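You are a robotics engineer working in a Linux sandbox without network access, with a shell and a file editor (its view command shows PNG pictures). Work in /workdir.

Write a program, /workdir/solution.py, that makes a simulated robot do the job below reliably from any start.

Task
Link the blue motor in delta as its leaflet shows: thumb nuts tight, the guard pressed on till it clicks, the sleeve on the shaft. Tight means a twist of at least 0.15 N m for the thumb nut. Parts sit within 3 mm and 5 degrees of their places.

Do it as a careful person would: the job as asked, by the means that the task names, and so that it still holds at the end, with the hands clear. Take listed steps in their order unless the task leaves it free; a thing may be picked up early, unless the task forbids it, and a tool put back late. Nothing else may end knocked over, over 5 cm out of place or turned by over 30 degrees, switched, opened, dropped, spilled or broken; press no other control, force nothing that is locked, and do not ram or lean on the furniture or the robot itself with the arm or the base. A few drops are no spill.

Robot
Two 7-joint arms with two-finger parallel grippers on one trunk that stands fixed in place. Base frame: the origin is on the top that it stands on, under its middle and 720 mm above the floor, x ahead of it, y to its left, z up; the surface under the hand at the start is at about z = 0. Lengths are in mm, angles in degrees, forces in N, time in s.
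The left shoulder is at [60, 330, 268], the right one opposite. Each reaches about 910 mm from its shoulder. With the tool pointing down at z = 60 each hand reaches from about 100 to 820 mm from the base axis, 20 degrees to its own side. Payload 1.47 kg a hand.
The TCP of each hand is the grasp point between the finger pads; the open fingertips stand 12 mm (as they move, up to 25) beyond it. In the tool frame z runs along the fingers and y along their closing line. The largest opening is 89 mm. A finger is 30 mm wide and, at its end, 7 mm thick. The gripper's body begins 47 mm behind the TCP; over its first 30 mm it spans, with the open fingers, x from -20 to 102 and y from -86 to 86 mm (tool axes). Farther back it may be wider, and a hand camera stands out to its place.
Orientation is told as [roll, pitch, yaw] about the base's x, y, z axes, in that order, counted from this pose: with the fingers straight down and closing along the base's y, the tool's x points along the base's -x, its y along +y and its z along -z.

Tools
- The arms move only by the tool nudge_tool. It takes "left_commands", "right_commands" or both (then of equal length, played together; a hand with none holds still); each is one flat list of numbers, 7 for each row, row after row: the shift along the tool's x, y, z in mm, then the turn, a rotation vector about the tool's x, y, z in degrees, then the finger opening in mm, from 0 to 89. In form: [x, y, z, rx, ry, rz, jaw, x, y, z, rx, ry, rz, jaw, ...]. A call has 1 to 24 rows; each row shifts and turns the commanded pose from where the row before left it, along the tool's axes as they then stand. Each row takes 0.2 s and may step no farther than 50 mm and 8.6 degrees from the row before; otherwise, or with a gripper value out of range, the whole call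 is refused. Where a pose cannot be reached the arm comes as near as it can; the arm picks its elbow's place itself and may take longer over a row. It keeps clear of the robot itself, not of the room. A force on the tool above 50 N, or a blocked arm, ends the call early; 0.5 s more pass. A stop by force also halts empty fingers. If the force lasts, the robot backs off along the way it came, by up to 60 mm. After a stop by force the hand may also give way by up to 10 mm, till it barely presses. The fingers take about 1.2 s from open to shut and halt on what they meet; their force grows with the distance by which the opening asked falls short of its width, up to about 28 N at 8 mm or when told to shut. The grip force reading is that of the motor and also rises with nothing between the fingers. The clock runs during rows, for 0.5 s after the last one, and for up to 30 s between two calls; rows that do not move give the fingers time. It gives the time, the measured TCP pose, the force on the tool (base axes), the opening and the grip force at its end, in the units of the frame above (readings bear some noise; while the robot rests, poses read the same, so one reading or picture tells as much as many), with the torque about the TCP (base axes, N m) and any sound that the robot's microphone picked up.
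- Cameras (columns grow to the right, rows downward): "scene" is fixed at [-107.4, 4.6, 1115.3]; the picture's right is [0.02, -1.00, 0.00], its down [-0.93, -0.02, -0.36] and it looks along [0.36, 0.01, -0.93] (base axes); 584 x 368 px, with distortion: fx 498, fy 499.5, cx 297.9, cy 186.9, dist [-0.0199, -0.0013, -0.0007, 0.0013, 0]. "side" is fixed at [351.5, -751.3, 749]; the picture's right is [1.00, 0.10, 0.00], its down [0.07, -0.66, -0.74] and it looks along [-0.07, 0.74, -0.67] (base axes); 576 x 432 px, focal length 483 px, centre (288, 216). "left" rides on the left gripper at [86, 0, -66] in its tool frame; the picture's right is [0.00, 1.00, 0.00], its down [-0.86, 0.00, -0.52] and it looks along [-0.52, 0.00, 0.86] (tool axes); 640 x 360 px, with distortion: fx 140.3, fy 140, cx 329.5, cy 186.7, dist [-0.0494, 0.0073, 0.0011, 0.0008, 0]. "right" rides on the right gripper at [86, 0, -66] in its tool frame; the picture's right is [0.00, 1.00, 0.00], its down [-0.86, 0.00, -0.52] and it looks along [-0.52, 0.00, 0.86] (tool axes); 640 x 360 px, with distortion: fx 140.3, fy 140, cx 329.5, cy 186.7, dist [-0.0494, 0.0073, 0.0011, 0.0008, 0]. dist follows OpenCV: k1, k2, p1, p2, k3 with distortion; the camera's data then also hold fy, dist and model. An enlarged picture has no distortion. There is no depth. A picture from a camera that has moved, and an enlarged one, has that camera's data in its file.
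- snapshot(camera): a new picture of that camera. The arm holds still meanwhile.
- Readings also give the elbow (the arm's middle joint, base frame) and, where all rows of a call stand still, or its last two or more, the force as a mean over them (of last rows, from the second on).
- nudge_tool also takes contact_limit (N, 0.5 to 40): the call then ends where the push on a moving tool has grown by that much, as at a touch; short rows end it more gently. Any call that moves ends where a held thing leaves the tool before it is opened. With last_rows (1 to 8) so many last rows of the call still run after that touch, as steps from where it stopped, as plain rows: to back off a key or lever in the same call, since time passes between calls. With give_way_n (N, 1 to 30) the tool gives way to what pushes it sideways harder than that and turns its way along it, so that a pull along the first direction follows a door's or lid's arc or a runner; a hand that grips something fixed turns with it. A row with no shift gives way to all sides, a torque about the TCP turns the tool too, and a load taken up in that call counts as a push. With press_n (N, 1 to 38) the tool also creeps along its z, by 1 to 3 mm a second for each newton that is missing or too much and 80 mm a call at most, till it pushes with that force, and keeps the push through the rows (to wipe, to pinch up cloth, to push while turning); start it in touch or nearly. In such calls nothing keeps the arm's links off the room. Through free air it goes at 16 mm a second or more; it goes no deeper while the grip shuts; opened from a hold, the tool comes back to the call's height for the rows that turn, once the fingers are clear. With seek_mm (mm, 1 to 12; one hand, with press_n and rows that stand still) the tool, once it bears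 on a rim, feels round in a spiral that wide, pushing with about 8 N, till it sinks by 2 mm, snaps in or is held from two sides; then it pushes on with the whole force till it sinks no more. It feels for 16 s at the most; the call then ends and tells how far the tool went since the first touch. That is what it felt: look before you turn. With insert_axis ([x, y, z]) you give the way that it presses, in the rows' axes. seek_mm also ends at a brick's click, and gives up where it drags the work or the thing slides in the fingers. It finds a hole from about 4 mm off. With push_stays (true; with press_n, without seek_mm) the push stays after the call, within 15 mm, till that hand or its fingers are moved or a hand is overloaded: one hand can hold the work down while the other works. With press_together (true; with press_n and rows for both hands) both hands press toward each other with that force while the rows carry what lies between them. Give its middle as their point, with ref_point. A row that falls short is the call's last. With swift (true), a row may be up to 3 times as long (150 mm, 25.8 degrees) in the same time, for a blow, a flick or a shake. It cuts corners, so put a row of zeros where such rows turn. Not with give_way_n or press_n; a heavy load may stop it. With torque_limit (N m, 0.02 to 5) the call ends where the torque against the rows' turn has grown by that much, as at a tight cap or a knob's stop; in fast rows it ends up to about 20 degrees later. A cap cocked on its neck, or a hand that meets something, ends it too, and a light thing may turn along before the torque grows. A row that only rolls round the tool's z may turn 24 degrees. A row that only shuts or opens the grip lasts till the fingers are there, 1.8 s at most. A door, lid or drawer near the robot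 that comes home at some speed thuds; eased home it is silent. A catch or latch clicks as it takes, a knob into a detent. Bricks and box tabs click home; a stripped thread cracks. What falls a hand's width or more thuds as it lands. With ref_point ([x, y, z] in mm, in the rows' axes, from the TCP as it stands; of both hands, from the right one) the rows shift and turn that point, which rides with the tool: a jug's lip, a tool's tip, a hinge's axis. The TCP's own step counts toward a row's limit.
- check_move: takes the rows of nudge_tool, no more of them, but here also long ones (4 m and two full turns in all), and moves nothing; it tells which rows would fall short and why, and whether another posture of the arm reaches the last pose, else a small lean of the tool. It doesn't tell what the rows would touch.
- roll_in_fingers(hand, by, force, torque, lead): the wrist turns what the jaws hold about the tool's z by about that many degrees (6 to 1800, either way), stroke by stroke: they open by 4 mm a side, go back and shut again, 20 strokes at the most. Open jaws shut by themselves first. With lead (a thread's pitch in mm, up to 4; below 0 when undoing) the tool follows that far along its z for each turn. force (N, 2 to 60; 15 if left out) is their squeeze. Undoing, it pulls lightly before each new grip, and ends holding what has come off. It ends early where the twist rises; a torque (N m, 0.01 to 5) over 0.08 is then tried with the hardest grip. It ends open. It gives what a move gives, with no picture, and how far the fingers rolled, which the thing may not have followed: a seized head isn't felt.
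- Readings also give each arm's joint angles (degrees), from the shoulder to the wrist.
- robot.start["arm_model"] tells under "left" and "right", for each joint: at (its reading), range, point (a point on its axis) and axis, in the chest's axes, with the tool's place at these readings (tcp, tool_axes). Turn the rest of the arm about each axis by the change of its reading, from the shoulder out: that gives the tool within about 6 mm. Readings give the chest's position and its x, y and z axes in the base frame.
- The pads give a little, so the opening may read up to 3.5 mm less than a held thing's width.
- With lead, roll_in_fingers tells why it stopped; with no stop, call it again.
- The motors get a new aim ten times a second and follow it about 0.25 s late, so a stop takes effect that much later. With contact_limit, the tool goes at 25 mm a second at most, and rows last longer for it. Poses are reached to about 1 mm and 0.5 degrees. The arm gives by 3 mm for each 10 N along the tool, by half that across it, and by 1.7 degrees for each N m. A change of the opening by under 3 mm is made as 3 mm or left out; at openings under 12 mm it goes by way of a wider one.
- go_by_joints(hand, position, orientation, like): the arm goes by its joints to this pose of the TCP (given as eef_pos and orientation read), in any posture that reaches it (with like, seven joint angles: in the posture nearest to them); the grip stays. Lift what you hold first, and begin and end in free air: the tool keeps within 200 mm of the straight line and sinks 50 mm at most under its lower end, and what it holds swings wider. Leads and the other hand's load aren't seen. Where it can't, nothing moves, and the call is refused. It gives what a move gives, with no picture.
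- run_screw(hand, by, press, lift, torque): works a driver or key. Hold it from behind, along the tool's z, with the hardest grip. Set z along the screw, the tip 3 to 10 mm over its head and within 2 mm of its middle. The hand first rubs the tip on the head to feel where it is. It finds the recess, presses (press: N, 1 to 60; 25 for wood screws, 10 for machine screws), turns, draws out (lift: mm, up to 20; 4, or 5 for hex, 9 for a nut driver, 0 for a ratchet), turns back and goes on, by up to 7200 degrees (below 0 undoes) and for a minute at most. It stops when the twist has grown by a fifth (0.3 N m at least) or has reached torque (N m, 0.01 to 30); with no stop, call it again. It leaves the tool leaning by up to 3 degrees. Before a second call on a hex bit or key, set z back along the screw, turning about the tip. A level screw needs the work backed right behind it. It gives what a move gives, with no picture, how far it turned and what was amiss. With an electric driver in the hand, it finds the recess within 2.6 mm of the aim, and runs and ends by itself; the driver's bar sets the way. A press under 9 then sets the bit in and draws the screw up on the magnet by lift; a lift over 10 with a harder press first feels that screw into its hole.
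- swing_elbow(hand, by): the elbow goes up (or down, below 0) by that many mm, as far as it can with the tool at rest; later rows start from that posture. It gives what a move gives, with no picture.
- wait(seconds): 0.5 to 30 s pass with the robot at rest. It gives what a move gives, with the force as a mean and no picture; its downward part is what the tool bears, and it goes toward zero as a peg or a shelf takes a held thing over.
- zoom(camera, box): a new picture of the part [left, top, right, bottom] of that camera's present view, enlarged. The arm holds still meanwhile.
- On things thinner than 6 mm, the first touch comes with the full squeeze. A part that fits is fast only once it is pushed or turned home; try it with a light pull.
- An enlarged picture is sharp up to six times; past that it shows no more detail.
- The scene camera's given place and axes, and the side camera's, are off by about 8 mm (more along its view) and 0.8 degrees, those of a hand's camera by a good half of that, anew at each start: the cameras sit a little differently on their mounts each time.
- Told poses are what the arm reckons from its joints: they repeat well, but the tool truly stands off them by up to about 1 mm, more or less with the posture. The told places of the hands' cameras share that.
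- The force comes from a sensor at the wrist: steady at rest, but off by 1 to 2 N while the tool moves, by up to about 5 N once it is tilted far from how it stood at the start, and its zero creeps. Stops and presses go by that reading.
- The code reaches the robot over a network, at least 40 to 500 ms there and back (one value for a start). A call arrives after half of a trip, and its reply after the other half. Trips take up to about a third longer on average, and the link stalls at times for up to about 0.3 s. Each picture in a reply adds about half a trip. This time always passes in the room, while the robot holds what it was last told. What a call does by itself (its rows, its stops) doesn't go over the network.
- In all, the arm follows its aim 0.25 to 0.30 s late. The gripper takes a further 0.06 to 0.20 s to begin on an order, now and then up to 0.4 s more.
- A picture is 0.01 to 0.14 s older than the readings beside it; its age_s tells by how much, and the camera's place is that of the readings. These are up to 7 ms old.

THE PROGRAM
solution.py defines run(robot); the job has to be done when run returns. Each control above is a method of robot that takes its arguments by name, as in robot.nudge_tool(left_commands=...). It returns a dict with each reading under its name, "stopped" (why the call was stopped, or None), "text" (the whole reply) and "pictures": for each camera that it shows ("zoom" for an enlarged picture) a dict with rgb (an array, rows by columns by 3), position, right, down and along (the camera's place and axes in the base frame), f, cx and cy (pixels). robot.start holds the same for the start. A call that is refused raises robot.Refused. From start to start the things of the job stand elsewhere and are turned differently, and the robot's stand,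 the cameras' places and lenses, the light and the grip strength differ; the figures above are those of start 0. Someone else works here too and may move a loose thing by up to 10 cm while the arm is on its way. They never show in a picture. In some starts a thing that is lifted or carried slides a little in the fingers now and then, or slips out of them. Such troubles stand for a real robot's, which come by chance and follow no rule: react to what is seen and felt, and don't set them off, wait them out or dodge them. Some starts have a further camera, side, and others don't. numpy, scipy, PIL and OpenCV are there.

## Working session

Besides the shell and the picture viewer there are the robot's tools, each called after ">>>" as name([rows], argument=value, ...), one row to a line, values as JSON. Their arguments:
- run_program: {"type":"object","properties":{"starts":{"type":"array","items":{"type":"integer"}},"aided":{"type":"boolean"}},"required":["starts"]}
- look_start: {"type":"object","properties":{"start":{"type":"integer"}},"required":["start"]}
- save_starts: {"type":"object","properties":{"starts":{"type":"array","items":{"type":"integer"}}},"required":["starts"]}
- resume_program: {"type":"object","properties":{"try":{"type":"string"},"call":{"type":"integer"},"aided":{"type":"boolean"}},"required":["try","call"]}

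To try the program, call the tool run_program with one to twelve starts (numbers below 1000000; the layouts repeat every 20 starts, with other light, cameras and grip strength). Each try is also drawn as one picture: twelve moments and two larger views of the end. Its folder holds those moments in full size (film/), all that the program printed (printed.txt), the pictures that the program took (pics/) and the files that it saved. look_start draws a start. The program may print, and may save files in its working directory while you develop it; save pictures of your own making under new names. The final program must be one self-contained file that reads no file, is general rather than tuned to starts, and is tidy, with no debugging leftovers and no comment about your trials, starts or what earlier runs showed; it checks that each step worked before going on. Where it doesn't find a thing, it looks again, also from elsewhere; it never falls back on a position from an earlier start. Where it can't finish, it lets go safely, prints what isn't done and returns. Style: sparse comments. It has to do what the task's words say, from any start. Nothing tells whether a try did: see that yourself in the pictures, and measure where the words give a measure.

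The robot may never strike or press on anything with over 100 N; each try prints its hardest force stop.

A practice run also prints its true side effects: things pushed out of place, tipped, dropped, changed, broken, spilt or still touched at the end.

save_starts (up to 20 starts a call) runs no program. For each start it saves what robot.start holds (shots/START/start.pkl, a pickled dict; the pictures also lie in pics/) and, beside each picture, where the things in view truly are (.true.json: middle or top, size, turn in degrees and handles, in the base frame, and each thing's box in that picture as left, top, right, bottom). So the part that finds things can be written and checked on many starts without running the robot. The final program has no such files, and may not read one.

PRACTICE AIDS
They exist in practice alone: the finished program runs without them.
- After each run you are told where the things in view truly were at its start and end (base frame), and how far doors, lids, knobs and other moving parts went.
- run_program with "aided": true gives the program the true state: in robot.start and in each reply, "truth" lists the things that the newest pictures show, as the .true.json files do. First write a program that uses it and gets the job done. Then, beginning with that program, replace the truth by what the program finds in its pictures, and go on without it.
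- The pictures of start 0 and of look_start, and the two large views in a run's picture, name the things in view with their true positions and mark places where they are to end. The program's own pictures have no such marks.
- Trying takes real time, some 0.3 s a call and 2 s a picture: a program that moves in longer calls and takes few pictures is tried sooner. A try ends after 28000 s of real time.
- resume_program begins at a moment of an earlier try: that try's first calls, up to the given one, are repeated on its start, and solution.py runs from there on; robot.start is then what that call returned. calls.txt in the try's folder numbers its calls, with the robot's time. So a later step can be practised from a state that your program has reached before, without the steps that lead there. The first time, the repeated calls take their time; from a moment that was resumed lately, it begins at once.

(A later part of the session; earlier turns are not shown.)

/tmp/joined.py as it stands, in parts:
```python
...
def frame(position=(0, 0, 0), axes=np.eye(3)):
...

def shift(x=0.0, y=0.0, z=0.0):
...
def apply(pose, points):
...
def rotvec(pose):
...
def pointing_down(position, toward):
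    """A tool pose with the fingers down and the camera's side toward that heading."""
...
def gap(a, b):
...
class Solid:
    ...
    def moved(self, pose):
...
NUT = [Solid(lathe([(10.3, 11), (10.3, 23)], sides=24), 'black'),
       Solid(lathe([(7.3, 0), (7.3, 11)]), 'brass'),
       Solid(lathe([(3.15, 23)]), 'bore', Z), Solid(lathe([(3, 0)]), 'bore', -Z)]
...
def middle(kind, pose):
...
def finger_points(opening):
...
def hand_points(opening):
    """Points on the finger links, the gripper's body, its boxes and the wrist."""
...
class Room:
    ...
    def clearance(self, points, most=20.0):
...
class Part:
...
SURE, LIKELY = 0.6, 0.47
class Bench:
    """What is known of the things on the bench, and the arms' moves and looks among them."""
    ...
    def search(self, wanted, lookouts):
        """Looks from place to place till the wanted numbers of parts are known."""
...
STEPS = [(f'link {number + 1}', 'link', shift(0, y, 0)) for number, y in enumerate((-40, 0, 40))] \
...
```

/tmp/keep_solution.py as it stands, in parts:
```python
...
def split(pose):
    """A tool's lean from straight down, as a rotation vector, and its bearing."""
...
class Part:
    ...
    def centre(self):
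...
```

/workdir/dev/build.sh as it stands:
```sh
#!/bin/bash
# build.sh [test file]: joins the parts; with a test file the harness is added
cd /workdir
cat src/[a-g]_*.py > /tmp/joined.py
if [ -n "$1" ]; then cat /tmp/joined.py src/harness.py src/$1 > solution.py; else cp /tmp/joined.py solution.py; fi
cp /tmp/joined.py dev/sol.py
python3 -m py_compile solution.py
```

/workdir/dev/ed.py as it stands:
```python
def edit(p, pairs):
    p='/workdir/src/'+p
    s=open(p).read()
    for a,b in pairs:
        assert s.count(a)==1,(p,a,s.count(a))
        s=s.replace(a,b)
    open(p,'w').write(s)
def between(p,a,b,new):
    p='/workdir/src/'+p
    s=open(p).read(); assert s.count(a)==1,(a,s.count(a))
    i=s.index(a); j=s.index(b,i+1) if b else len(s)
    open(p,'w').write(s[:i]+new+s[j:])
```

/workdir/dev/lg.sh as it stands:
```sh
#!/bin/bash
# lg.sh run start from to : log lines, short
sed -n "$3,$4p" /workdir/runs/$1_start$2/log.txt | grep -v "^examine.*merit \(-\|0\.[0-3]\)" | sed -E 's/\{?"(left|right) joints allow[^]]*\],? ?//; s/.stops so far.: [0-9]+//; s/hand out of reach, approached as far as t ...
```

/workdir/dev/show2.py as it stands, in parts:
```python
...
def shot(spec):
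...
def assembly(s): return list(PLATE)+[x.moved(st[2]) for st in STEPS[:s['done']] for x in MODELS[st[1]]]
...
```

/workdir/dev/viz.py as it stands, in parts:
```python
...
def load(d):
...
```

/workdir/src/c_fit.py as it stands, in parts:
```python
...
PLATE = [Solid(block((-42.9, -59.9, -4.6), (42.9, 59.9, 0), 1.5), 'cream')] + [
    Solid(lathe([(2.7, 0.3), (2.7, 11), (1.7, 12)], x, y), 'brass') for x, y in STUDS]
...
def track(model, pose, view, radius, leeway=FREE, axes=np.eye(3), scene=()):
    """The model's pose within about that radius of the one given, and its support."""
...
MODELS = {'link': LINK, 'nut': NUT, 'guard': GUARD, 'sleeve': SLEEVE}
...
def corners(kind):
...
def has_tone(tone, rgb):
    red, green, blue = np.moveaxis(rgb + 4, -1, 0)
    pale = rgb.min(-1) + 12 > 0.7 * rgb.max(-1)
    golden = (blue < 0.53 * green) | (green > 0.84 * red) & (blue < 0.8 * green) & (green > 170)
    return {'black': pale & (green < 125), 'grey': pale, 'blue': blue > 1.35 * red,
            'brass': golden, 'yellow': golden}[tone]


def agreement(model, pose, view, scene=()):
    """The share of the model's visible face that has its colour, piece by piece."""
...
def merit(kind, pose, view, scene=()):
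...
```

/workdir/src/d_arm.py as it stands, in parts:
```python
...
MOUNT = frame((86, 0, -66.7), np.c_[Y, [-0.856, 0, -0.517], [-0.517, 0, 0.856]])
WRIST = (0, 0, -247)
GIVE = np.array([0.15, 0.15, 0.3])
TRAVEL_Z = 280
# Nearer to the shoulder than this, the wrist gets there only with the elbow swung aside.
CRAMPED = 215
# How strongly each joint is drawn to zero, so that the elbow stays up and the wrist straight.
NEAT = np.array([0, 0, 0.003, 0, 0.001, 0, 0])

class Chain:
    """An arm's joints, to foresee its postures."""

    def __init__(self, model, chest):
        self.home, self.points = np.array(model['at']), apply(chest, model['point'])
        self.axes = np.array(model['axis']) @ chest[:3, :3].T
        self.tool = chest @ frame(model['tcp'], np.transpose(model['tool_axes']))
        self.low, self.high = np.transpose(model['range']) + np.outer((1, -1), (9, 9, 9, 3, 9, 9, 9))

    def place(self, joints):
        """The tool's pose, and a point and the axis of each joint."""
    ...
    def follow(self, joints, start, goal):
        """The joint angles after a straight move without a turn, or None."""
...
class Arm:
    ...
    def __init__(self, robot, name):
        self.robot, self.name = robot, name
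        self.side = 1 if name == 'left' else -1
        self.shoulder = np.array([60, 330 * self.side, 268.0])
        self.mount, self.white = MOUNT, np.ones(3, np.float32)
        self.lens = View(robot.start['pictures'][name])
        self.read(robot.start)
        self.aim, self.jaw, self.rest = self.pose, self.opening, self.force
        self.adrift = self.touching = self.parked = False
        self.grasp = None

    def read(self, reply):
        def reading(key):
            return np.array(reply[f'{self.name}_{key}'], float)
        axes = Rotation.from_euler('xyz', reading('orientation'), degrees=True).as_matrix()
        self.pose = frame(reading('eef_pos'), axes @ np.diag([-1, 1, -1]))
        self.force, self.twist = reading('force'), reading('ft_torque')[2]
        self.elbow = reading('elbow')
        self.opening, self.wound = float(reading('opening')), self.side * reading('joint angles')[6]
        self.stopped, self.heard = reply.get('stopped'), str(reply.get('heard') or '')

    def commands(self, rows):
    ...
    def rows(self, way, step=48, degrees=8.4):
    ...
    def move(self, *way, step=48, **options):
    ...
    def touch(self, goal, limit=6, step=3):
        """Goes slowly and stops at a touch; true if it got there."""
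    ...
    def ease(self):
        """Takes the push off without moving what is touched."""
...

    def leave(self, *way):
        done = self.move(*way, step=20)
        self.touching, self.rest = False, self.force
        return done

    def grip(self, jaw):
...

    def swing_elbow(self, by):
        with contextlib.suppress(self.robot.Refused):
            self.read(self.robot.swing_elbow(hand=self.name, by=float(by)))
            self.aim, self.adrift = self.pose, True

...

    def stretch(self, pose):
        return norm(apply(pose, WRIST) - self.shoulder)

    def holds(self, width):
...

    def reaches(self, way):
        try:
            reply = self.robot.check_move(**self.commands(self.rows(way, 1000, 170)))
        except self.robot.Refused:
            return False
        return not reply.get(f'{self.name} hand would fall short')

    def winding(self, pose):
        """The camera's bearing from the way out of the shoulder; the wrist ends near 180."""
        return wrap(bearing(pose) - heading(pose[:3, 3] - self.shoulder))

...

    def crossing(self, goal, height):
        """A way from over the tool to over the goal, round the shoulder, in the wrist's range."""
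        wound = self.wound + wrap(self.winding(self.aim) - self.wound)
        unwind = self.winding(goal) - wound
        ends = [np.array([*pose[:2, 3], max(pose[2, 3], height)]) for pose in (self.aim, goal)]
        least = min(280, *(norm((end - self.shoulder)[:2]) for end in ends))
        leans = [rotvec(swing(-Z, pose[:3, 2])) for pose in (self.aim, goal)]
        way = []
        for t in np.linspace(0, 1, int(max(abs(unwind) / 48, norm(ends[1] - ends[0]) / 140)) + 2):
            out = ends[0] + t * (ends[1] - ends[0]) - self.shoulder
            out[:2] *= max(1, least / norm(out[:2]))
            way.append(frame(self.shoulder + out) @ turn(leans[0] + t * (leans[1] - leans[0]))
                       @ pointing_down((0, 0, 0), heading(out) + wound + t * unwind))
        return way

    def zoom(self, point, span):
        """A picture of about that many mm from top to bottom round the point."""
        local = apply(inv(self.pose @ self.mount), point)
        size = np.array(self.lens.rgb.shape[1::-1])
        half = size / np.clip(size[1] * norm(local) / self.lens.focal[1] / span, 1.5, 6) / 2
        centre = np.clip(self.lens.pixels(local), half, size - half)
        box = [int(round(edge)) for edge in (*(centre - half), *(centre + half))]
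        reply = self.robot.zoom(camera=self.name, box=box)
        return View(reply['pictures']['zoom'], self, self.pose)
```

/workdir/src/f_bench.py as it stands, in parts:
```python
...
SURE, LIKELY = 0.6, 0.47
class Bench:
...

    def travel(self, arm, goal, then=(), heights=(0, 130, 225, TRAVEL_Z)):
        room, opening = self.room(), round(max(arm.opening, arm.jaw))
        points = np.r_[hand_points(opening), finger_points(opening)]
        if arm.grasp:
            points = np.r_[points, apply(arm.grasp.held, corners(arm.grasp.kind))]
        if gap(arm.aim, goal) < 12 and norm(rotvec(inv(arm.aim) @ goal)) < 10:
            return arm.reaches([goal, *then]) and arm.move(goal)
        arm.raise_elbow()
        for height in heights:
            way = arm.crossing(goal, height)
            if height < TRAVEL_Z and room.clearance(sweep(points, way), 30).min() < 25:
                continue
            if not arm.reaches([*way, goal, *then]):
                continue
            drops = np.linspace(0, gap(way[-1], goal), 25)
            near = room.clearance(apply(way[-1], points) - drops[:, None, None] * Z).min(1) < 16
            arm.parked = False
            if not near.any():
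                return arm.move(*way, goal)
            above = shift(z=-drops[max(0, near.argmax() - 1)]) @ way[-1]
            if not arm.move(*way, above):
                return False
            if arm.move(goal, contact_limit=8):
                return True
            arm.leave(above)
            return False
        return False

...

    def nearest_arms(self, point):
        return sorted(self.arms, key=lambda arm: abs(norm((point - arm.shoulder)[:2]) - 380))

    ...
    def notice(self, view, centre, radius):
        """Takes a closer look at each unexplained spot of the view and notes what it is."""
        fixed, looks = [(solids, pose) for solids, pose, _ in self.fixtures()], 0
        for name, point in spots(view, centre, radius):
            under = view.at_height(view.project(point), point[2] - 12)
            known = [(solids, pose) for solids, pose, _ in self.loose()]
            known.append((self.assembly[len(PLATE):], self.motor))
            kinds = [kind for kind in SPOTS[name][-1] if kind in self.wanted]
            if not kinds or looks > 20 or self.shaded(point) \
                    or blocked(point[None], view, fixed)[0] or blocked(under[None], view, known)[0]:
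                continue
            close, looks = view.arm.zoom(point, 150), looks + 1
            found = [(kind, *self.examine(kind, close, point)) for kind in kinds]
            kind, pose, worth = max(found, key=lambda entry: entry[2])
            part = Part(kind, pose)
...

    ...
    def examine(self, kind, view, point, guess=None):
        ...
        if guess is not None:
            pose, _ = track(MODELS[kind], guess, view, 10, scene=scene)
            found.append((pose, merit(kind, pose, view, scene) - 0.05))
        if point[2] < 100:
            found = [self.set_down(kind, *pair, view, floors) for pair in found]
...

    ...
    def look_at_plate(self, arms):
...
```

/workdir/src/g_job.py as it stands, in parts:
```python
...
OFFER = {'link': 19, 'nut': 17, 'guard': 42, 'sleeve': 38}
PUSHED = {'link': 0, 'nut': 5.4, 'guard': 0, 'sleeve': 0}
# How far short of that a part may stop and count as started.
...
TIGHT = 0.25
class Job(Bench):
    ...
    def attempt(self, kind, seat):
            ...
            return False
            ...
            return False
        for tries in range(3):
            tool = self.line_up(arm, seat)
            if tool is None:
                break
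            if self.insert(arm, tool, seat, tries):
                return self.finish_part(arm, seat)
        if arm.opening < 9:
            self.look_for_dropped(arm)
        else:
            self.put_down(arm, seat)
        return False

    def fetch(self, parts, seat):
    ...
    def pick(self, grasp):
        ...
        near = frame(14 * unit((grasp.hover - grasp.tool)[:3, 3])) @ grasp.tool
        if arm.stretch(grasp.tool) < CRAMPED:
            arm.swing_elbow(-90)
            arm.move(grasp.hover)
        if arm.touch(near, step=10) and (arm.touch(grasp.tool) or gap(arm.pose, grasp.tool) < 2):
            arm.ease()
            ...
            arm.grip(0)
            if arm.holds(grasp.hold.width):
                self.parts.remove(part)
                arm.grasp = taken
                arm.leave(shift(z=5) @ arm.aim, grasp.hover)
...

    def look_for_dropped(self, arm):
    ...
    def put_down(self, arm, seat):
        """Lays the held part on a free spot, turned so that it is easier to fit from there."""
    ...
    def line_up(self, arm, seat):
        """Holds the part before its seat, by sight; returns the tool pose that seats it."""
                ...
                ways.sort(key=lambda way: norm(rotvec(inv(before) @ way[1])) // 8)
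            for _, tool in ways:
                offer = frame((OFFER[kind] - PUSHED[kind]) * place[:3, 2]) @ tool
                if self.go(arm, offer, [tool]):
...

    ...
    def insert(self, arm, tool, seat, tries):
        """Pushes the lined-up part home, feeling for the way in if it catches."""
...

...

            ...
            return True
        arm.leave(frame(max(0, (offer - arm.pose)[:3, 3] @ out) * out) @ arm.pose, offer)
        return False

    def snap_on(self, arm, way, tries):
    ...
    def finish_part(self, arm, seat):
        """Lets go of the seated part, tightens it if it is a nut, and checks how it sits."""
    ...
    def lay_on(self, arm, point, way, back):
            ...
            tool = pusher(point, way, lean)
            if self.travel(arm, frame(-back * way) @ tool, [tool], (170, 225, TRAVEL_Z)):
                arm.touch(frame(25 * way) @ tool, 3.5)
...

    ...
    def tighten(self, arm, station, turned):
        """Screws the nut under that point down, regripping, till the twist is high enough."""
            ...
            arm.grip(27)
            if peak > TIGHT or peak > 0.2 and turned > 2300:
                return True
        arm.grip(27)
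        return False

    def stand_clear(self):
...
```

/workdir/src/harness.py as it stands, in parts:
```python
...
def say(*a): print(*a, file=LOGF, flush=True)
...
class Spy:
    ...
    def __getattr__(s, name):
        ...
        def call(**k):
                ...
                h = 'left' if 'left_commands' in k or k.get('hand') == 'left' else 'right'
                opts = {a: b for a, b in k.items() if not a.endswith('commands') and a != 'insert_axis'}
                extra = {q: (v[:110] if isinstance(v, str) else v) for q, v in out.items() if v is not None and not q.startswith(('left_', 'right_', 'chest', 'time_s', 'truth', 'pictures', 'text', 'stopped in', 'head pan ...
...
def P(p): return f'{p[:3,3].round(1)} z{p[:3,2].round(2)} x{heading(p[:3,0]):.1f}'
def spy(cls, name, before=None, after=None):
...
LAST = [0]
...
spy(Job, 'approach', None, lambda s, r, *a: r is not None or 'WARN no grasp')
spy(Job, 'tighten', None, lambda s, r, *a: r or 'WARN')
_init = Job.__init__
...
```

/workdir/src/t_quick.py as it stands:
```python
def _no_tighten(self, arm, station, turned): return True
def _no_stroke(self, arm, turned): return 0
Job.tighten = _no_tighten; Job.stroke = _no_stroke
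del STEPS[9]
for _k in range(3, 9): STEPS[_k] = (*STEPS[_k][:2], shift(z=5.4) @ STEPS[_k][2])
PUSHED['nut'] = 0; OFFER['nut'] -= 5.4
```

```bash
cd /workdir; grep -n "insert -> WARN" runs/020_start10/log.txt | head -3; dev/lg.sh 020 10 222 275 250; for f in runs/020*/log.txt runs/019*/log.txt runs/018*/log.txt; do grep -A0 "^insert" $f | awk '{print}' ; done | grep WARN | cut -c1-100 | head -20
```

```text
248:insert -> WARN off [0.73 1.73 3.62] load [0. 0. 0.]
attempt ======== thumb nut 1 t=259.2 real=562 cpu=77
  #176 t=263.9 l n=0 [252.8 49.2 233.3] [0.1 0.1 -179.5] F [0.1 -0.5 -0.3] Tz 0.0 o 44.8 q 40 -26 14 141 7 65 50 ez 553 {'hand': 'left' 'by': 300.0} {'left SHORT': 'row 1'}
  #178 t=266.1 l n=6 [364.2 45.5 103.9] [0.0 -6.0 -159.1] F [0.0 -0.1 -0.2] Tz 0.0 o 30.1 q 31 3 10 135 7 45 57 ez 558  }
approach -> True
examine -> #179 nut [350.6  42.7  21.4] tilt 0 x-1 merit 0.90
recheck -> True
  #181 t=270.4 l n=8 [362.5 43.4 102.6] [-0.1 -6.0 -176.0] F [0.2 0.0 -0.5] Tz -0.01 o 30.1 q 31 4 11 134 5 46 42 ez 557  }
approach -> True
pick left nut hold 9 [360.3  43.5  43.5] z[-0.1  -0.01 -0.99] x4.3
  #182 t=272.8 l n=5 [360.3 43.6 57.6] [0.0 -5.8 -175.9] F [0.4 -0.3 -0.2] Tz -0.01 o 30.1 q 31 10 11 136 4 38 43 ez 548 {cl6} }
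  #183 t=274.6 l n=5 [360.6 43.5 43.9] [0.1 -5.8 -175.9] F [0.2 -0.2 -0.1] Tz -0.01 o 30.1 q 31 12 10 137 4 36 43 ez 545 {cl6} }
  #184 t=275.8 l n=1 [360.6 43.5 44.0] [0.1 -5.8 -175.4] F [0.4 -0.3 0.1] Tz 0.0 o 20.3 q 32 12 10 137 4 36 43 ez 545  }
  #185 t=277.3 l n=4 [363.5 44.1 103.1] [0.1 -6.2 -175.9] F [0.1 -0.3 -0.5] Tz -0.01 o 20.3 q 31 4 11 134 5 46 42 ez 557  }
sight_held [-6.6 -0.  34.8] z[-0.1   0.   -0.99] x-45.1
sight_held -> #186 True [-5.7  0.1 34.2] z[-0.11  0.   -0.99] x-45.2 0.85
pick -> True
  #188 t=280.3 l n=9 [282.2 -33.5 220.4] [0.0 -6.1 165.5] F [0.2 -0.2 -0.1] Tz -0.01 o 20.3 q 37 -4 19 122 6 67 39 ez 564  }
  #189 t=281.5 l n=1 [282.3 -33.0 206.9] [0.0 -6.2 165.5] F [0.3 -0.2 -0.3] Tz 0.0 o 20.3 q 37 -4 19 124 6 65 39 ez 564 {cl8} }
sight_held [-5.7  0.1 34.2] z[-0.11  0.   -0.99] x-45.2
sight_held -> #190 True [-5.5  0.1 34. ] z[-0.1   0.   -0.99] x-45.2 0.92
sight_motor -> #191 True [253.4   9.6 155.3] z[-0.  0.  1.] x0.2 0.7
  #193 t=283.3 l n=1 [282.4 -33.0 207.3] [0.0 -6.2 165.0] F [0.2 -0.2 -0.2] Tz -0.01 o 20.3 q 37 -4 19 124 6 65 38 ez 564  }
line_up -> [282.3 -32.5 195.6] z[-0.1   0.03 -0.99] x-14.8
  #194 t=285.0 l n=6 [283.1 -32.6 198.3] [0.0 -6.2 165.1] F [0.8 -0.3 0.4] Tz -0.01 o 20.0 q 37 -3 19 124 6 63 38 ez 563 {cl5} {'stopped': ' 6 (left hand): force by as much as was asked; the commanded pose now li' }
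  #195 t=292.3 l n=5 [283.2 -32.8 198.2] [0.4 -5.6 163.0] F [0.6 -0.9 0.4] Tz 0.02 o 19.6 q 37 -4 20 125 6 62 36 ez 564 {'press_n': 8 'seek_mm': 4} {'stopped': ' 5 (left hand): it sank and bears again or is held from two sides; the commanded pose is 
  #196 t=293.4 l n=2 [283.0 -30.8 199.2] [0.1 -5.9 165.2] F [6.5 -3.9 -16.7] Tz -0.01 o 19.6 q 36 -4 20 125 6 63 38 ez 564  }
insert -> WARN off [0.73 1.73 3.62] load [0. 0. 0.]
  #198 t=294.4 l n=1 [282.8 -30.9 199.3] [0.1 -5.9 165.2] F [6.1 -3.5 -16.7] Tz 0.02 o 19.6 q 36 -4 20 125 6 63 38 ez 564  }
sight_held [-5.5  0.1 34. ] z[-0.1   0.   -0.99] x-45.2
sight_held -> #199 True [-5.4  0.2 34.3] z[-0.11 -0.   -0.99] x-45.2 0.88
sight_motor -> #200 True [253.4  11.2 155.9] z[-0.  0.  1.] x0.2 0.71
  #202 t=296.2 l n=1 [279.3 -28.4 202.0] [-0.1 -6.8 165.2] F [0.9 2.2 -29.5] Tz -0.03 o 19.6 q 36 -4 19 125 6 64 38 ez 564  }
  #204 t=297.5 l n=8 [282.1 -33.5 294.8] [0.2 -6.3 163.5] F [-0.2 0.2 -0.7] Tz 0.0 o 0.0 q 36 -7 19 112 6 79 37 ez 565  {'stopped': ' 3 (left hand): the held thing left the tool; the commanded pose is now the measured one' }
line_up -> False
look_for_dropped WARN
  #205 t=299.0 l n=1 [282.0 -33.6 315.1] [0.2 -6.2 163.4] F [0.2 -0.1 -0.3] Tz 0.0 o 59.9 q 36 -7 19 109 6 82 37 ez 565  }
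  #210 t=304.7 l n=6 [237.3 36.8 250.6] [-0.1 0.0 121.1] F [0.0 -0.1 0.2] Tz -0.01 o 59.9 q 42 -27 14 138 7 68 -6 ez 553  }
sight_motor -> #211 True [250.6   5.5 155.9] z[-0.  0.  1.] x-3.1 0.77
examine -> #214 nut [291.  -29.7 176.8] tilt 90 x-9 merit 0.40
insert -> WARN off [0.73 1.73 3.62] load [0. 0. 0.]
insert -> WARN off [ 0.06  0.47 19.15] load [0. 0. 0.]
insert -> WARN off [-0.04  0.1  18.65] load [0. 0. 0.]
insert -> WARN off [ 0.13 -0.14 19.59] load [0. 0. 0.]
insert -> WARN off [ 0.16  0.61 18.98] load [0. 0. 0.]
insert -> WARN off [-1.54  1.28 17.01] load [0. 0. 0.]
insert -> WARN off [-0.2   0.04 19.21] load [0. 0. 0.]
insert -> WARN off [-0.08  1.07 19.21] load [0. 0. 0.]
insert -> WARN off [-0.2   0.3  19.42] load [0. 0. 0.]
insert -> WARN off [ 0.46  0.66 18.94] load [0. 0. 0.]
insert -> WARN off [-0.35  1.78 17.61] load [0. 0. 0.]
insert -> WARN off [ 0.51 -0.19 19.18] load [0. 0. 0.]
insert -> WARN off [-0.83  0.07 19.21] load [0. 0. 0.]
insert -> WARN off [ 0.49  0.39 19.18] load [0. 0. 0.]
insert -> WARN off [ 0.29  0.27 19.13] load [0. 0. 0.]
insert -> WARN off [-1.62 -0.65 18.17] load [0. 0. 0.]
insert -> WARN off [ 0.17  0.64 19.85] load [0. 0. 0.]
insert -> WARN off [ 0.11 -0.32 19.05] load [0. 0. 0.]
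insert -> WARN off [-0.12 -0.36 11.7 ] load [0. 0. 0.]
```

```bash
cd /workdir; python3 - <<'E'
import re,glob,collections
out=collections.defaultdict(list)
for f in sorted(glob.glob('runs/020*/log.txt')):
    step=None;seek=False
    for l in open(f):
        if l.startswith('attempt ====='): step=l.split('======== ')[1].split(' t=')[0].rstrip(' 123456')
        if l.startswith('line_up'): seek=False
        if 'seek_mm' in l: seek=True
        if l.startswith('insert -> True'):
            v=[float(x) for x in re.search(r'off \[(.*?)\]',l)[1].split()]
            out[step].append((v[1] if 'sleeve' in step else v[2],seek))
for k,v in out.items(): print(k,len(v),' '.join(f'{a:.1f}'+'s'*s for a,s in sorted(v)))
E
grep -h "seek_mm" runs/020*/log.txt | sed -E 's/.*\(.* hand\): //' | cut -c1-70 | sort | uniq -c
```

```text
link 34 -1.5s -1.3s -0.6 -0.5s -0.5s -0.4 -0.3 -0.3 -0.3 -0.3 -0.3 -0.3s -0.2 -0.2 -0.1 -0.1s -0.1s 0.0 0.0 0.1 0.2 0.2 0.4 0.4 0.5 0.5 0.5 0.6 0.7s 0.7s 0.7 0.9 0.9s 1.3
thumb nut 54 -0.1 -0.0s 0.1s 0.3 0.5 0.5 0.6 0.6 0.8 0.8 0.8 0.9 0.9 0.9s 0.9 0.9 0.9 1.0 1.0 1.0 1.0 1.0 1.0 1.1 1.1 1.1 1.2 1.2 1.2s 1.2 1.2 1.2 1.2 1.3 1.3 1.3 1.4 1.4 1.4 1.4 1.5 1.5 1.5 1.6 1.6 1.6 1.6 1.6 1.6 1.7 1.7 1.9 2.0s 2.1s
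guard 8 -3.0 -2.9 -2.4 -1.9 -1.6 -1.5 -1.1 -0.2
shaft sleeve 8 -16.6s -13.5s -12.9s -12.6s -10.9s -8.7s -2.0 -1.9
      1   #186 t=284.8 l n=5 [253.3, 70.0, 182.6] [0.1, 0.7, 179.8] F [-1.5, -
      1   #210 t=332.6 l n=5 [250.2, 10.7, 180.9] [-0.2, 2.0, 179.5] F [6.7, 1
      1   #94 t=152.7 r n=5 [354.8, -29.8, 182.9] [-0.9, -5.6, 179.2] F [4.6, 
      1   #98 t=181.9 r n=5 [254.1, -29.9, 182.7] [-0.8, -4.9, 179.5] F [4.1, 
     19 it sank and bears again, or is held from two sides; the commanded pose
```

```bash
cd /workdir/dev; python3 - <<'E'
from ed import *
edit('d_arm.py', [
('''        self.mount, self.white = MOUNT, np.ones(3, np.float32)
''','''        self.chain = Chain(robot.start['arm_model'][name], frame(
            robot.start['chest position'], np.transpose(robot.start['chest axes'])))
        self.mount, self.white = MOUNT, np.ones(3, np.float32)
'''),
('''        self.elbow = reading('elbow')
        self.opening, self.wound = float(reading('opening')), self.side * reading('joint angles')[6]
''','''        self.opening, self.joints = float(reading('opening')), reading('joint angles')
        self.wound = self.side * self.joints[6]
'''),
('''        self.pose = frame(reading('eef_pos'), axes @ np.diag([-1, 1, -1]))
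''','''        self.pose = frame(reading('eef_pos'), axes @ DOWN)
'''),
('''WRIST = (0, 0, -247)
''','''DOWN = np.diag([-1, 1, -1])
WRIST = (0, 0, -247)
'''),
('''# Nearer to the shoulder than this, the wrist gets there only with the elbow swung aside.
CRAMPED = 215
''',''),
('''            + (max(0, CRAMPED + 5 - stretch) + max(0, 280 - other)) / 20 \\
''','''            + (max(0, 220 - stretch) + max(0, 280 - other)) / 20 \\
'''),
])
between('d_arm.py','    def swing_elbow(self, by):','    def stretch(','''    def go_by_joints(self, postures, goal):
        """Goes through the postures, the last being that of the goal, in short legs."""
        stops = [joints for first, last in zip(postures, postures[1:])
                 for joints in stages(first, last, 75)[1:]]
        for joints in stops:
            pose = goal if joints is stops[-1] else self.chain.place(joints)[0]
            orientation = Rotation.from_matrix(pose[:3, :3] @ DOWN).as_euler('xyz', degrees=True)
            try:
                self.read(self.robot.go_by_joints(
                    hand=self.name, position=pose[:3, 3].tolist(),
                    orientation=orientation.tolist(), like=joints.tolist()))
            except self.robot.Refused:
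                return False
            self.aim, self.adrift, self.rest = self.pose, True, self.force
            if self.stopped:
                return False
        return True

''')
between('d_arm.py','    def reaches(self, way):','    def winding(','''    def objection(self, way):
        """What the robot finds amiss with a straight way through these poses, if anything."""
        try:
            reply = self.robot.check_move(**self.commands(self.rows(way, 1000, 170)))
        except self.robot.Refused as refusal:
            return str(refusal)
        return str(reply.get(f'{self.name} hand would fall short') or '')

    def reaches(self, way):
        return not self.objection(way)

''')
between('d_arm.py','    def crossing(self, goal, height):','    def zoom(','''    def routes(self, posture, goal):
        """Ways to the goal's posture, lowest first: two poses to lift to, and postures between."""
        for height in HEIGHTS:
            start, end = (shift(z=max(0, height - pose[2, 3])) @ pose for pose in (self.aim, goal))
            first = self.chain.follow(self.joints, self.aim, start)
            last = self.chain.follow(posture, goal, end)
            if first is not None and last is not None:
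                yield start, end, [first, last]
                if height == TRAVEL_Z:
                    base, *_, roll = (first + last) / 2
                    yield start, end, [first, np.array([base, *TUCKED, roll]), last]

''')
edit('d_arm.py', [('''TRAVEL_Z = 280
''','''TRAVEL_Z = 280
HEIGHTS = (0, 130, 180, 230, TRAVEL_Z)
TUCKED = (-29, 0, 132, 0, 77)
'''),
('''class Chain:
''','''def stages(first, last, step):
    """Postures from the first to the last, about that many degrees apart."""
    return np.linspace(first, last, int(max(abs(last - first) / (1, 1, 1, 1, 1, 1, 4)) / step) + 2)


class Chain:
''')])

between('f_bench.py','    def travel(self','    def nearest_arms','''    def travel(self, arm, goal, then=()):
        """Goes there in a posture from which the poses that follow can be reached as well."""
        near = gap(arm.aim, goal) < 12 and norm(rotvec(inv(arm.aim) @ goal)) < 10
        if near and arm.reaches([goal, *then]):
            return arm.move(goal)
        lowest = [*then, goal][0]
        if 'no clear posture' in arm.objection([lowest]):
            return False
        room, opening = self.room(), round(max(arm.opening, arm.jaw))
        points = np.r_[hand_points(opening), finger_points(opening)]
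        if arm.grasp:
            points = np.r_[points, apply(arm.grasp.held, corners(arm.grasp.kind))]
        for posture in arm.chain.postures(lowest)[:2]:
            for start, end, postures in arm.routes(arm.chain.follow(posture, lowest, goal), goal):
                way = [arm.chain.place(joints)[0] for first, last in zip(postures, postures[1:])
                       for joints in stages(first, last, 4)]
                spare = room.clearance(np.array([apply(pose, points) for pose in way]), 40).min(1)
                needed = 25 if start[2, 3] < TRAVEL_Z - 1 else min(25, spare[0] - 3, spare[-1] - 3)
                if spare.min() < needed or not arm.reaches([start]):
                    continue
                arm.parked = False
                if not (arm.move(start) and arm.go_by_joints(postures, end)) and arm.stopped:
                    return False
                if gap(arm.pose, end) < 8 and arm.reaches([goal, *then]):
                    return self.come_down(arm, goal, room, points)
                break
        return False

    def come_down(self, arm, goal, room, points):
        """Lowers the tool to the goal, feeling its way where something is near."""
        way = [shift(z=rise) @ goal for rise in np.linspace(gap(arm.aim, goal), 0, 25)]
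        near = room.clearance(np.array([apply(pose, points) for pose in way])).min(1) < 16
        if not near.any():
            return arm.move(goal)
        above = way[max(0, near.argmax() - 1)]
        if not arm.move(above):
            return False
        if arm.move(goal, contact_limit=8):
            return True
        arm.leave(above)
        return False

    def park(self, arm):
        rest = pointing_down((150, 600 * arm.side, TRAVEL_Z + 10), 20 * arm.side)
        if not self.travel(arm, rest):
            self.travel(arm, pointing_down((330, 330 * arm.side, TRAVEL_Z), 0))
            self.travel(arm, rest)
        arm.parked = True

''')
edit('f_bench.py', [
('''            known.append((self.assembly[len(PLATE):], self.motor))
''','''            known.append(([solid for solid in self.assembly[len(PLATE):]
                           if name != 'dark' or solid.tone == 'black'], self.motor))
'''),
('''            pose, _ = track(MODELS[kind], guess, view, 10, scene=scene)
            found.append((pose, merit(kind, pose, view, scene) - 0.05))
''','''            pose, share = track(MODELS[kind], guess, view, 10, scene=scene)
            found.append((pose, max(merit(kind, pose, view, scene), share - 0.15) - 0.05))
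'''),
])
edit('c_fit.py', [
('''    golden = (blue < 0.53 * green) | (green > 0.84 * red) & (blue < 0.8 * green) & (green > 170)
    return {'black': pale & (green < 125), 'grey': pale, 'blue': blue > 1.35 * red,
            'brass': golden, 'yellow': golden}[tone]
''','''    golden = (blue < 0.53 * green) | (green > 0.84 * red) & (
        (blue < 0.8 * green) & (green > 170) | (blue < 0.92 * green) & (green > 240))
    bluish = (blue > 1.35 * red) | (blue > np.maximum(red, green) + 10) & (blue > 115)
    return {'black': pale & (green < 125), 'grey': pale, 'blue': bluish,
            'brass': golden, 'yellow': golden}[tone]
''')])
edit('g_job.py', [
('''        if arm.stretch(grasp.tool) < CRAMPED:
            arm.swing_elbow(-90)
            arm.move(grasp.hover)
''',''),
('''self.travel(arm, frame(-back * way) @ tool, [tool], (170, 225, TRAVEL_Z))''','''self.travel(arm, frame(-back * way) @ tool, [tool])'''),
])
E
grep -n "contextlib\|crossing\|elbow" ../src/[a-g]*.py
```

```text
../src/a_geom.py:7:import contextlib
../src/d_arm.py:10:# How strongly each joint is drawn to zero, so that the elbow stays up and the wrist straight.
../src/d_arm.py:60:        """Ways to reach the pose with the elbow up, the neatest first."""
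```

```bash
cd /workdir/dev; python3 - <<'E'
from ed import *
edit('a_geom.py', [('import contextlib\n','')])
edit('f_bench.py', [('''                if not (arm.move(start) and arm.go_by_joints(postures, end)) and arm.stopped:
                    return False
                if gap(arm.pose, end) < 8 and arm.reaches([goal, *then]):
''','''                arrived = arm.move(start) and arm.go_by_joints(postures, end)
                if arm.stopped:
                    return False
                if arrived and arm.reaches([goal, *then]):
''')])
edit('d_arm.py', [('''    def leave(self, *way):
''','''    def pulls_free(self, goal):
        """Draws the held part back with a light pull; false if it is fast."""
        self.ease()
        return self.touch(goal, 9, 4) or self.opening < 9

    def leave(self, *way):
''')])
edit('g_job.py', [
("PUSHED = {'link': 0, 'nut': 5.4,", "PUSHED = {'link': 0, 'nut': 6.2,"),
('''        for tries in range(3):
            tool = self.line_up(arm, seat)
            if tool is None:
                break
            if self.insert(arm, tool, seat, tries):
                return self.finish_part(arm, seat)
        if arm.opening < 9:
            self.look_for_dropped(arm)
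        else:
            self.put_down(arm, seat)
        return False
''','''        return self.install(arm, seat) or kind == 'nut' and self.tighten_left_nut(seat)

    def install(self, arm, seat):
        for tries in range(3):
            tool = self.line_up(arm, seat)
            if tool is None:
                break
            if self.insert(arm, tool, seat, tries):
                return self.finish_part(arm, seat)
        if arm.opening < 9:
            self.look_for_dropped(arm)
        else:
            self.put_down(arm, seat)
        return False
'''),
('''            if arm.holds(grasp.hold.width):
                self.parts.remove(part)
''','''            if arm.holds(grasp.hold.width) and (part.centre[2] < 150
                                                or arm.pulls_free(shift(z=14) @ arm.aim)):
                self.parts.remove(part)
'''),
('''            for _, tool in ways:
                offer =''','''            for _, tool in ways[:4]:
                offer ='''),
('''        arm.leave(frame(max(0, (offer - arm.pose)[:3, 3] @ out) * out) @ arm.pose, offer)
        return False
''','''        if not arm.pulls_free(frame(max(0, (offer - arm.pose)[:3, 3] @ out) * out) @ arm.pose):
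            return True
        arm.leave(offer)
        return False
'''),
('''            if peak > TIGHT or peak > 0.2 and turned > 2300:
                return True
        arm.grip(27)
        return False
''','''            if peak > np.interp(turned, (2000, 3000), (TIGHT, 0.175)):
                return True
        arm.grip(27)
        return False

    def tighten_left_nut(self, seat):
        """Tightens a nut that has stayed on the stud; false if there is none."""
        arm = self.look_at_plate(self.nearest_arms(self.motor[:3, 3]))
        place, scene = self.motor @ seat, [(self.assembly, self.motor)]
        view = arm.zoom(middle('nut', place), 90)
        pose, _ = track(NUT, place @ shift(z=5), view, 4, (1, 1, 4, 0, 0, 0), scene=scene)
        if merit('nut', pose, view, scene) < SURE:
            return False
        self.parts = [part for part in self.parts if gap(part.pose, pose) > 14]
        arm.jaw = 29
        done = self.tighten(arm, np.array([*pose[:2, 3], place[2, 3] + 40]), 0)
        arm.leave(shift(z=40) @ arm.aim)
        if not done:
            self.parts.append(Part('nut', pose))
        return done
'''),
])
E
./build.sh; grep -n "'sight_motor\|tag" show2.py | head; python3 - <<'E'
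import pickle
for r,ns in (('020_start10',range(205,222)),('020_start18',range(636,646))):
    S=pickle.load(open(f'/workdir/runs/{r}/shots.pkl','rb'))
    print([(s['n'],s['tag'],s['span']) for s in S if s['n'] in ns])
E
cat show2.py
```

```text
22:            ims.append(draw(s,model,pose,z=1,text=f"{spec} {s['tag']} {k} {sc:.2f}"))
23:        else: ims.append(draw(s,None,None,z=1,text=f"{spec} {s['tag']}"))
[(206, 'look_for_dropped', 400), (207, 'notice', 150), (208, 'notice', 150), (211, 'sight_motor', 165), (212, 'look_for_dropped', 200), (213, 'notice', 150), (214, 'notice', 150), (215, 'notice', 150), (216, 'notice', 150), (217, 'notice', 150), (218, 'notice', 150), (219, 'notice', 150), (220, 'notice', 150)]
[(639, 'sight_motor', 165), (640, 'finish_part', 200), (641, 'notice', 150), (642, 'notice', 150), (643, 'notice', 150), (644, 'notice', 150), (645, 'notice', 150)]
"""show2.py run:n run:n ... [raw]: zooms with their best fits"""
from viz import *
raw='raw' in sys.argv; ims=[]; cache={}
def shot(spec):
    run,n=spec.split(':'); 
    if run not in cache: cache[run]=pickle.load(open(glob.glob(f'/workdir/runs/{run.replace("s","_start")}/shots.pkl')[0],'rb'))
    s=next(x for x in cache[run] if x['n']==int(n))
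    s['pic']['rgb']=cv2.imdecode(s['pic']['jpg'],1)[...,::-1].copy()
    a=FakeArm(s['arm']); a.mount=s['mount']; a.white=s['white']; a.opening=s['jaw']; s['view']=View(s['pic'],a,s['tool']); return s
def assembly(s): return list(PLATE)+[x.moved(st[2]) for st in STEPS[:s['done']] for x in MODELS[st[1]]]
def mosaic(ims,cols=None):
    H=max(i.shape[0] for i in ims); W=max(i.shape[1] for i in ims); cols=cols or (2 if len(ims)<=6 else 3)
    out=np.zeros((H*((len(ims)+cols-1)//cols),W*cols,3),np.uint8)
    for k,i in enumerate(ims): out[k//cols*H:k//cols*H+i.shape[0],k%cols*W:k%cols*W+i.shape[1]]=i
    cv2.imwrite('/workdir/pics/show.png',out[...,::-1])
if __name__=='__main__':
    for spec in [a for a in sys.argv[1:] if ':' in a]:
        s=shot(spec)
        if s['fits'] and not raw:
            k,pose,sc=max(s['fits'],key=lambda f:f[2])
            model=MODELS.get(k) or (SHAFT if k=='shaft' else assembly(s))
            ims.append(draw(s,model,pose,z=1,text=f"{spec} {s['tag']} {k} {sc:.2f}"))
        else: ims.append(draw(s,None,None,z=1,text=f"{spec} {s['tag']}"))
    mosaic(ims)
```

```bash
cd /workdir/dev; cat > stud.py <<'E'
from show2 import *
def test(spec):
    s=shot(spec); view=s['view']; out=[]
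    for k in range(3,9):
        done=min(s['done'],k)
        place=s['motor']@STEPS[k][2]
        asm=list(PLATE)+[x.moved(st[2]) for j,st in enumerate(STEPS[:s['done']]) if j!=k for x in MODELS[st[1]]]
        scene=[(asm,s['motor'])]
        pose,sh=track(NUT, place @ shift(z=5), view, 4, (1, 1, 4, 0, 0, 0), scene=scene)
        out.append(f"{merit('nut',pose,view,scene):.2f}/{(pose-place)[2,3]:.1f}/{norm((pose-place)[:2,3]):.1f}")
    print(spec,s['tag'],s['done'],*out)
for spec in ['020s10:211','020s10:212','020s10:214','020s18:639','020s18:640','020s18:642']: test(spec)
for r in (4,6,7,12,13,14,17,19):
    S=pickle.load(open(f'/workdir/runs/020_start{r}/shots.pkl','rb'))
    for s in [s for s in S if s['tag']=='link_lies_at'][-1:]+[s for s in S if s['tag']=='sight_motor' and s['done']==9][:1]: test(f"020s{r}:{s['n']}")
E
python3 stud.py
```

```text
020s10:211 sight_motor 3 0.13/5.0/0.7 0.10/12.4/1.1 0.05/2.3/0.6 0.07/5.6/0.2 0.14/1.1/0.4 0.11/2.1/0.3
020s10:212 look_for_dropped 3 0.90/6.1/0.9 0.13/5.7/0.3 0.06/2.9/0.5 0.10/4.4/0.3 0.13/1.8/0.3 0.12/3.0/0.2
020s10:214 notice 3 0.91/6.3/0.9 0.13/8.7/0.7 0.07/3.2/0.7 0.13/4.7/0.4 0.18/5.3/0.1 0.00/5.0/0.0
020s18:639 sight_motor 8 0.49/4.8/1.9 0.62/2.0/2.4 0.57/4.7/0.5 0.49/3.4/1.2 0.72/3.1/0.2 0.71/7.4/1.2
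020s18:640 finish_part 8 0.72/3.1/0.3 0.87/1.3/0.4 0.77/1.7/0.5 0.86/0.9/0.4 0.79/0.9/0.4 0.88/5.7/0.1
020s18:642 notice 8 0.68/2.6/0.3 0.86/1.2/0.5 0.81/1.5/0.5 0.00/5.0/0.0 0.00/5.0/0.0 0.00/5.0/0.0
020s4:715 link_lies_at 2 0.31/2.9/0.3 0.11/5.6/0.2 0.11/2.2/0.9 0.08/5.8/0.1 0.10/-1.1/2.3 0.08/3.1/0.3
020s4:1183 sight_motor 9 0.54/2.7/0.5 0.85/0.6/0.9 0.76/1.6/0.4 0.84/0.7/0.5 0.88/0.4/0.4 0.89/0.2/0.4
020s6:158 link_lies_at 2 0.23/1.9/0.9 0.16/4.6/0.3 0.10/2.0/0.8 0.06/1.0/0.3 0.09/-0.9/1.9 0.12/4.3/0.1
020s6:637 sight_motor 9 0.55/2.6/0.5 0.71/1.5/0.2 0.81/0.5/0.8 0.80/0.5/0.4 0.83/-0.4/0.5 0.82/-0.4/0.4
020s7:187 link_lies_at 2 0.20/-0.1/1.1 0.12/3.6/0.7 0.12/1.6/0.6 0.10/5.3/0.2 0.13/2.7/1.9 0.12/2.1/0.5
020s7:710 sight_motor 9 0.76/1.9/0.6 0.87/0.5/0.6 0.83/1.0/0.7 0.90/0.3/0.5 0.89/0.4/0.6 0.92/0.2/0.5
020s12:160 link_lies_at 2 0.25/1.5/1.2 0.15/1.3/0.4 0.10/3.6/0.6 0.09/4.8/0.1 0.09/-1.2/3.0 0.06/1.7/0.3
020s12:629 sight_motor 9 0.68/1.9/1.2 0.92/-1.0/1.1 0.84/0.2/1.2 0.91/-1.3/0.8 0.89/-0.5/1.0 0.88/-1.1/0.7
020s13:994 link_lies_at 2 0.20/2.0/1.3 0.13/2.3/0.5 0.10/3.0/1.1 0.08/5.3/0.3 0.11/2.8/0.4 0.08/3.7/0.1
020s13:1481 sight_motor 9 0.54/2.9/0.3 0.77/1.0/0.3 0.77/0.8/0.9 0.80/0.3/0.6 0.82/-0.4/0.9 0.82/-0.4/0.6
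020s14:175 link_lies_at 2 0.25/1.0/0.9 0.14/3.5/1.1 0.14/3.8/0.4 0.22/5.6/0.7 0.16/1.9/1.8 0.19/-0.1/0.7
020s14:668 sight_motor 9 0.70/2.7/1.7 0.86/2.0/1.6 0.81/-0.7/1.3 0.89/0.0/1.4 0.91/-1.0/0.7 0.89/-0.5/0.9
020s17:199 link_lies_at 2 0.00/5.0/0.0 0.08/7.6/0.1 0.10/3.0/2.8 0.08/3.1/0.3 0.14/-0.8/0.9 0.11/5.7/1.2
020s17:735 sight_motor 9 0.55/2.5/0.1 0.78/0.4/0.5 0.76/0.7/0.6 0.84/0.1/0.5 0.88/-0.3/0.4 0.83/-0.5/0.4
020s19:145 link_lies_at 2 0.15/1.7/1.0 0.17/5.0/1.1 0.10/4.8/1.0 0.00/5.0/0.0 0.11/5.9/1.5 0.08/-1.3/0.6
020s19:584 sight_motor 9 0.61/2.3/0.3 0.87/-0.0/0.6 0.81/0.6/0.6 0.85/-0.3/0.5 0.89/-0.5/0.5 0.90/-0.7/0.4
```

```bash
cd /workdir/dev; python3 - <<'E'
from ed import *
edit('g_job.py', [("        if merit('nut', pose, view, scene) < SURE:\n", "        if merit('nut', pose, view, scene) < LIKELY:\n")])
edit('harness.py', [
("opts = {a: b for a, b in k.items() if not a.endswith('commands') and a != 'insert_axis'}", "opts = {a: (' '.join(f'{v:.0f}' for v in b) if a == 'like' else b) for a, b in k.items() if not a.endswith('commands') and a not in ('insert_axis', 'position', 'orientation', 'hand')}"),
("spy(Job, 'tighten', None,", """spy(Job, 'tighten_left_nut', None, lambda s, r, *a: f'#{s.robot.n} {r} {LAST[0]}')
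spy(Arm, 'pulls_free', None, lambda s, r, *a: r or 'WARN fast')
_travel = Bench.travel
def _spy_travel(self, arm, goal, then=()):
    r = _travel(self, arm, goal, then)
    if not r: say('travel NO', arm.name, P(goal))
    return r
Bench.travel = _spy_travel
spy(Job, 'tighten', None,"""),
])
edit('t_quick.py', [("shift(z=5.4) @ STEPS", "shift(z=6.2) @ STEPS"), ("OFFER['nut'] -= 5.4", "OFFER['nut'] -= 6.2")])
E
./build.sh t_quick.py
```

```text
(no output)
```

>>> run_program(starts=[13,7], aided=true)

```text
start 13: the program ran to its end; ended at 1234 s after 1317 calls; force stops 0; side effects: mt nut4 on the floor; picture: runs/021_start13/film.png
truly, at the start (base frame, mm): blue strap link middle [140.0, 215.0, 15.0], turned 4.0 degrees; blue strap link middle [196.0, 335.0, 15.0], turned -90.0 degrees; blue strap link middle [184.0, 407.0, 15.0], turned -166.0 degrees; shaft sleeve middle [196.0, -163.0, 21.0], turned 88.0 degrees; thumb nut middle [138.0, 52.0, 21.0], turned -101.0 degrees; thumb nut middle [226.0, -93.0, 21.0], turned 159.0 degrees; thumb nut middle [342.0, -254.0, 21.0], turned -138.0 degrees; thumb nut middle [360.0, 36.0, 21.0], turned 79.0 degrees; thumb nut middle [100.0, -69.0, 10.0], turned 96.0 degrees; thumb nut middle [386.0, -231.0, 21.0], turned -16.0 degrees; clear guard middle [322.0, 346.0, 39.0], turned 73.0 degrees; motor leaflet middle [513.0, 138.0, 133.0], turned -91.0 degrees; blue motor middle [253.0, 102.0, 89.0], turned -90.0 degrees; links middle [330.0, -72.0, 717.0], turned 0.0 degrees; spares board middle [322.0, -150.0, 705.0], turned -90.0 degrees; motor kit board middle [258.0, 100.0, 7.0], turned -90.0 degrees
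truly, at the end (base frame, mm): blue strap link middle [254.0, 70.0, 161.0], turned -91.0 degrees; blue strap link middle [254.0, 150.0, 161.0], turned -90.0 degrees; blue strap link middle [253.0, 110.0, 161.0], turned 90.0 degrees; shaft sleeve middle [196.0, -163.0, 21.0], turned 82.0 degrees; thumb nut middle [273.0, 70.0, 174.0], turned 12.0 degrees; thumb nut middle [273.0, 150.0, 174.0], turned 154.0 degrees; thumb nut middle [233.0, 110.0, 174.0], turned -130.0 degrees; thumb nut middle [233.0, 70.0, 174.0], turned 81.0 degrees; thumb nut middle [244.0, -791.0, -708.0], turned 50.0 degrees; thumb nut middle [273.0, 110.0, 174.0], turned 31.0 degrees; clear guard middle [322.0, 346.0, 39.0], turned 73.0 degrees
Stopped: no further nut can be found and taken up
Not done: thumb nut 6, shaft sleeve

start 7: the program ran to its end; ended at 678 s after 550 calls; force stops 0; side effects: none; picture: runs/021_start7/film.png
truly, at the start (base frame, mm): blue strap link middle [172.0, 142.0, 13.0], turned 60.0 degrees; blue strap link middle [170.0, 223.0, 8.0], turned 180.0 degrees; blue strap link middle [203.0, 467.0, 15.0], turned 119.0 degrees; shaft sleeve middle [246.0, -163.0, 21.0], turned 86.0 degrees; thumb nut middle [429.0, -159.0, 21.0], turned -32.0 degrees; thumb nut middle [297.0, -88.0, 21.0], turned -122.0 degrees; thumb nut middle [297.0, -45.0, 21.0], turned 171.0 degrees; thumb nut middle [396.0, -90.0, 21.0], turned 74.0 degrees; thumb nut middle [338.0, -94.0, 21.0], turned 117.0 degrees; thumb nut middle [330.0, -227.0, 21.0], turned 28.0 degrees; clear guard middle [376.0, 351.0, 39.0], turned 35.0 degrees; blue motor middle [303.0, 102.0, 89.0], turned -90.0 degrees; motor kit board middle [308.0, 100.0, 7.0], turned -90.0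 degrees; motor leaflet middle [567.0, 115.0, 133.0], turned -90.0 degrees
truly, at the end (base frame, mm): blue strap link middle [304.0, 114.0, 161.0], turned -90.0 degrees; blue strap link middle [304.0, 154.0, 161.0], turned -91.0 degrees; blue strap link middle [303.0, 74.0, 161.0], turned 90.0 degrees; shaft sleeve middle [303.0, -20.0, 76.0], turned 90.0 degrees; thumb nut middle [283.0, 75.0, 174.0], turned -4.0 degrees; thumb nut middle [323.0, 154.0, 174.0], turned -121.0 degrees; thumb nut middle [283.0, 115.0, 174.0], turned 179.0 degrees; thumb nut middle [323.0, 114.0, 174.0], turned 74.0 degrees; thumb nut middle [283.0, 155.0, 174.0], turned 108.0 degrees; thumb nut middle [323.0, 74.0, 174.0], turned 39.0 degrees; clear guard middle [376.0, 352.0, 39.0], turned 35.0 degrees
Stopped: the sleeve does not go home
Not done: shaft sleeve
```

```bash
cd /workdir; grep -n "=====\|WARN\|REFUSED\|leant\|blocked" runs/021_start13/log.txt | cut -c1-170 | head -70
```

```text
155:attempt ======== link 1 t=146.2 real=146 cpu=39
193:attempt ======== link 1 t=200.5 real=194 cpu=46
230:attempt ======== link 2 t=237.8 real=235 cpu=48
389:attempt ======== link 3 t=392.7 real=410 cpu=84
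423:attempt ======== thumb nut 1 t=421.6 real=440 cpu=88
459:attempt ======== thumb nut 2 t=453.1 real=469 cpu=91
493:attempt ======== thumb nut 3 t=484.4 real=499 cpu=97
533:attempt ======== thumb nut 4 t=550.3 real=582 cpu=110
566:attempt ======== thumb nut 5 t=584.4 real=619 cpu=118
599:attempt ======== thumb nut 6 t=619.9 real=656 cpu=128
638:attempt ======== thumb nut 6 t=693.9 real=748 cpu=164
648:look_again WARN nut [ 360.  -455.    10.7]
659:recheck -> WARN gone
661:attempt ======== thumb nut 6 t=717.4 real=779 cpu=171
919:attempt ======== thumb nut 6 t=978.3 real=1099 cpu=246
```

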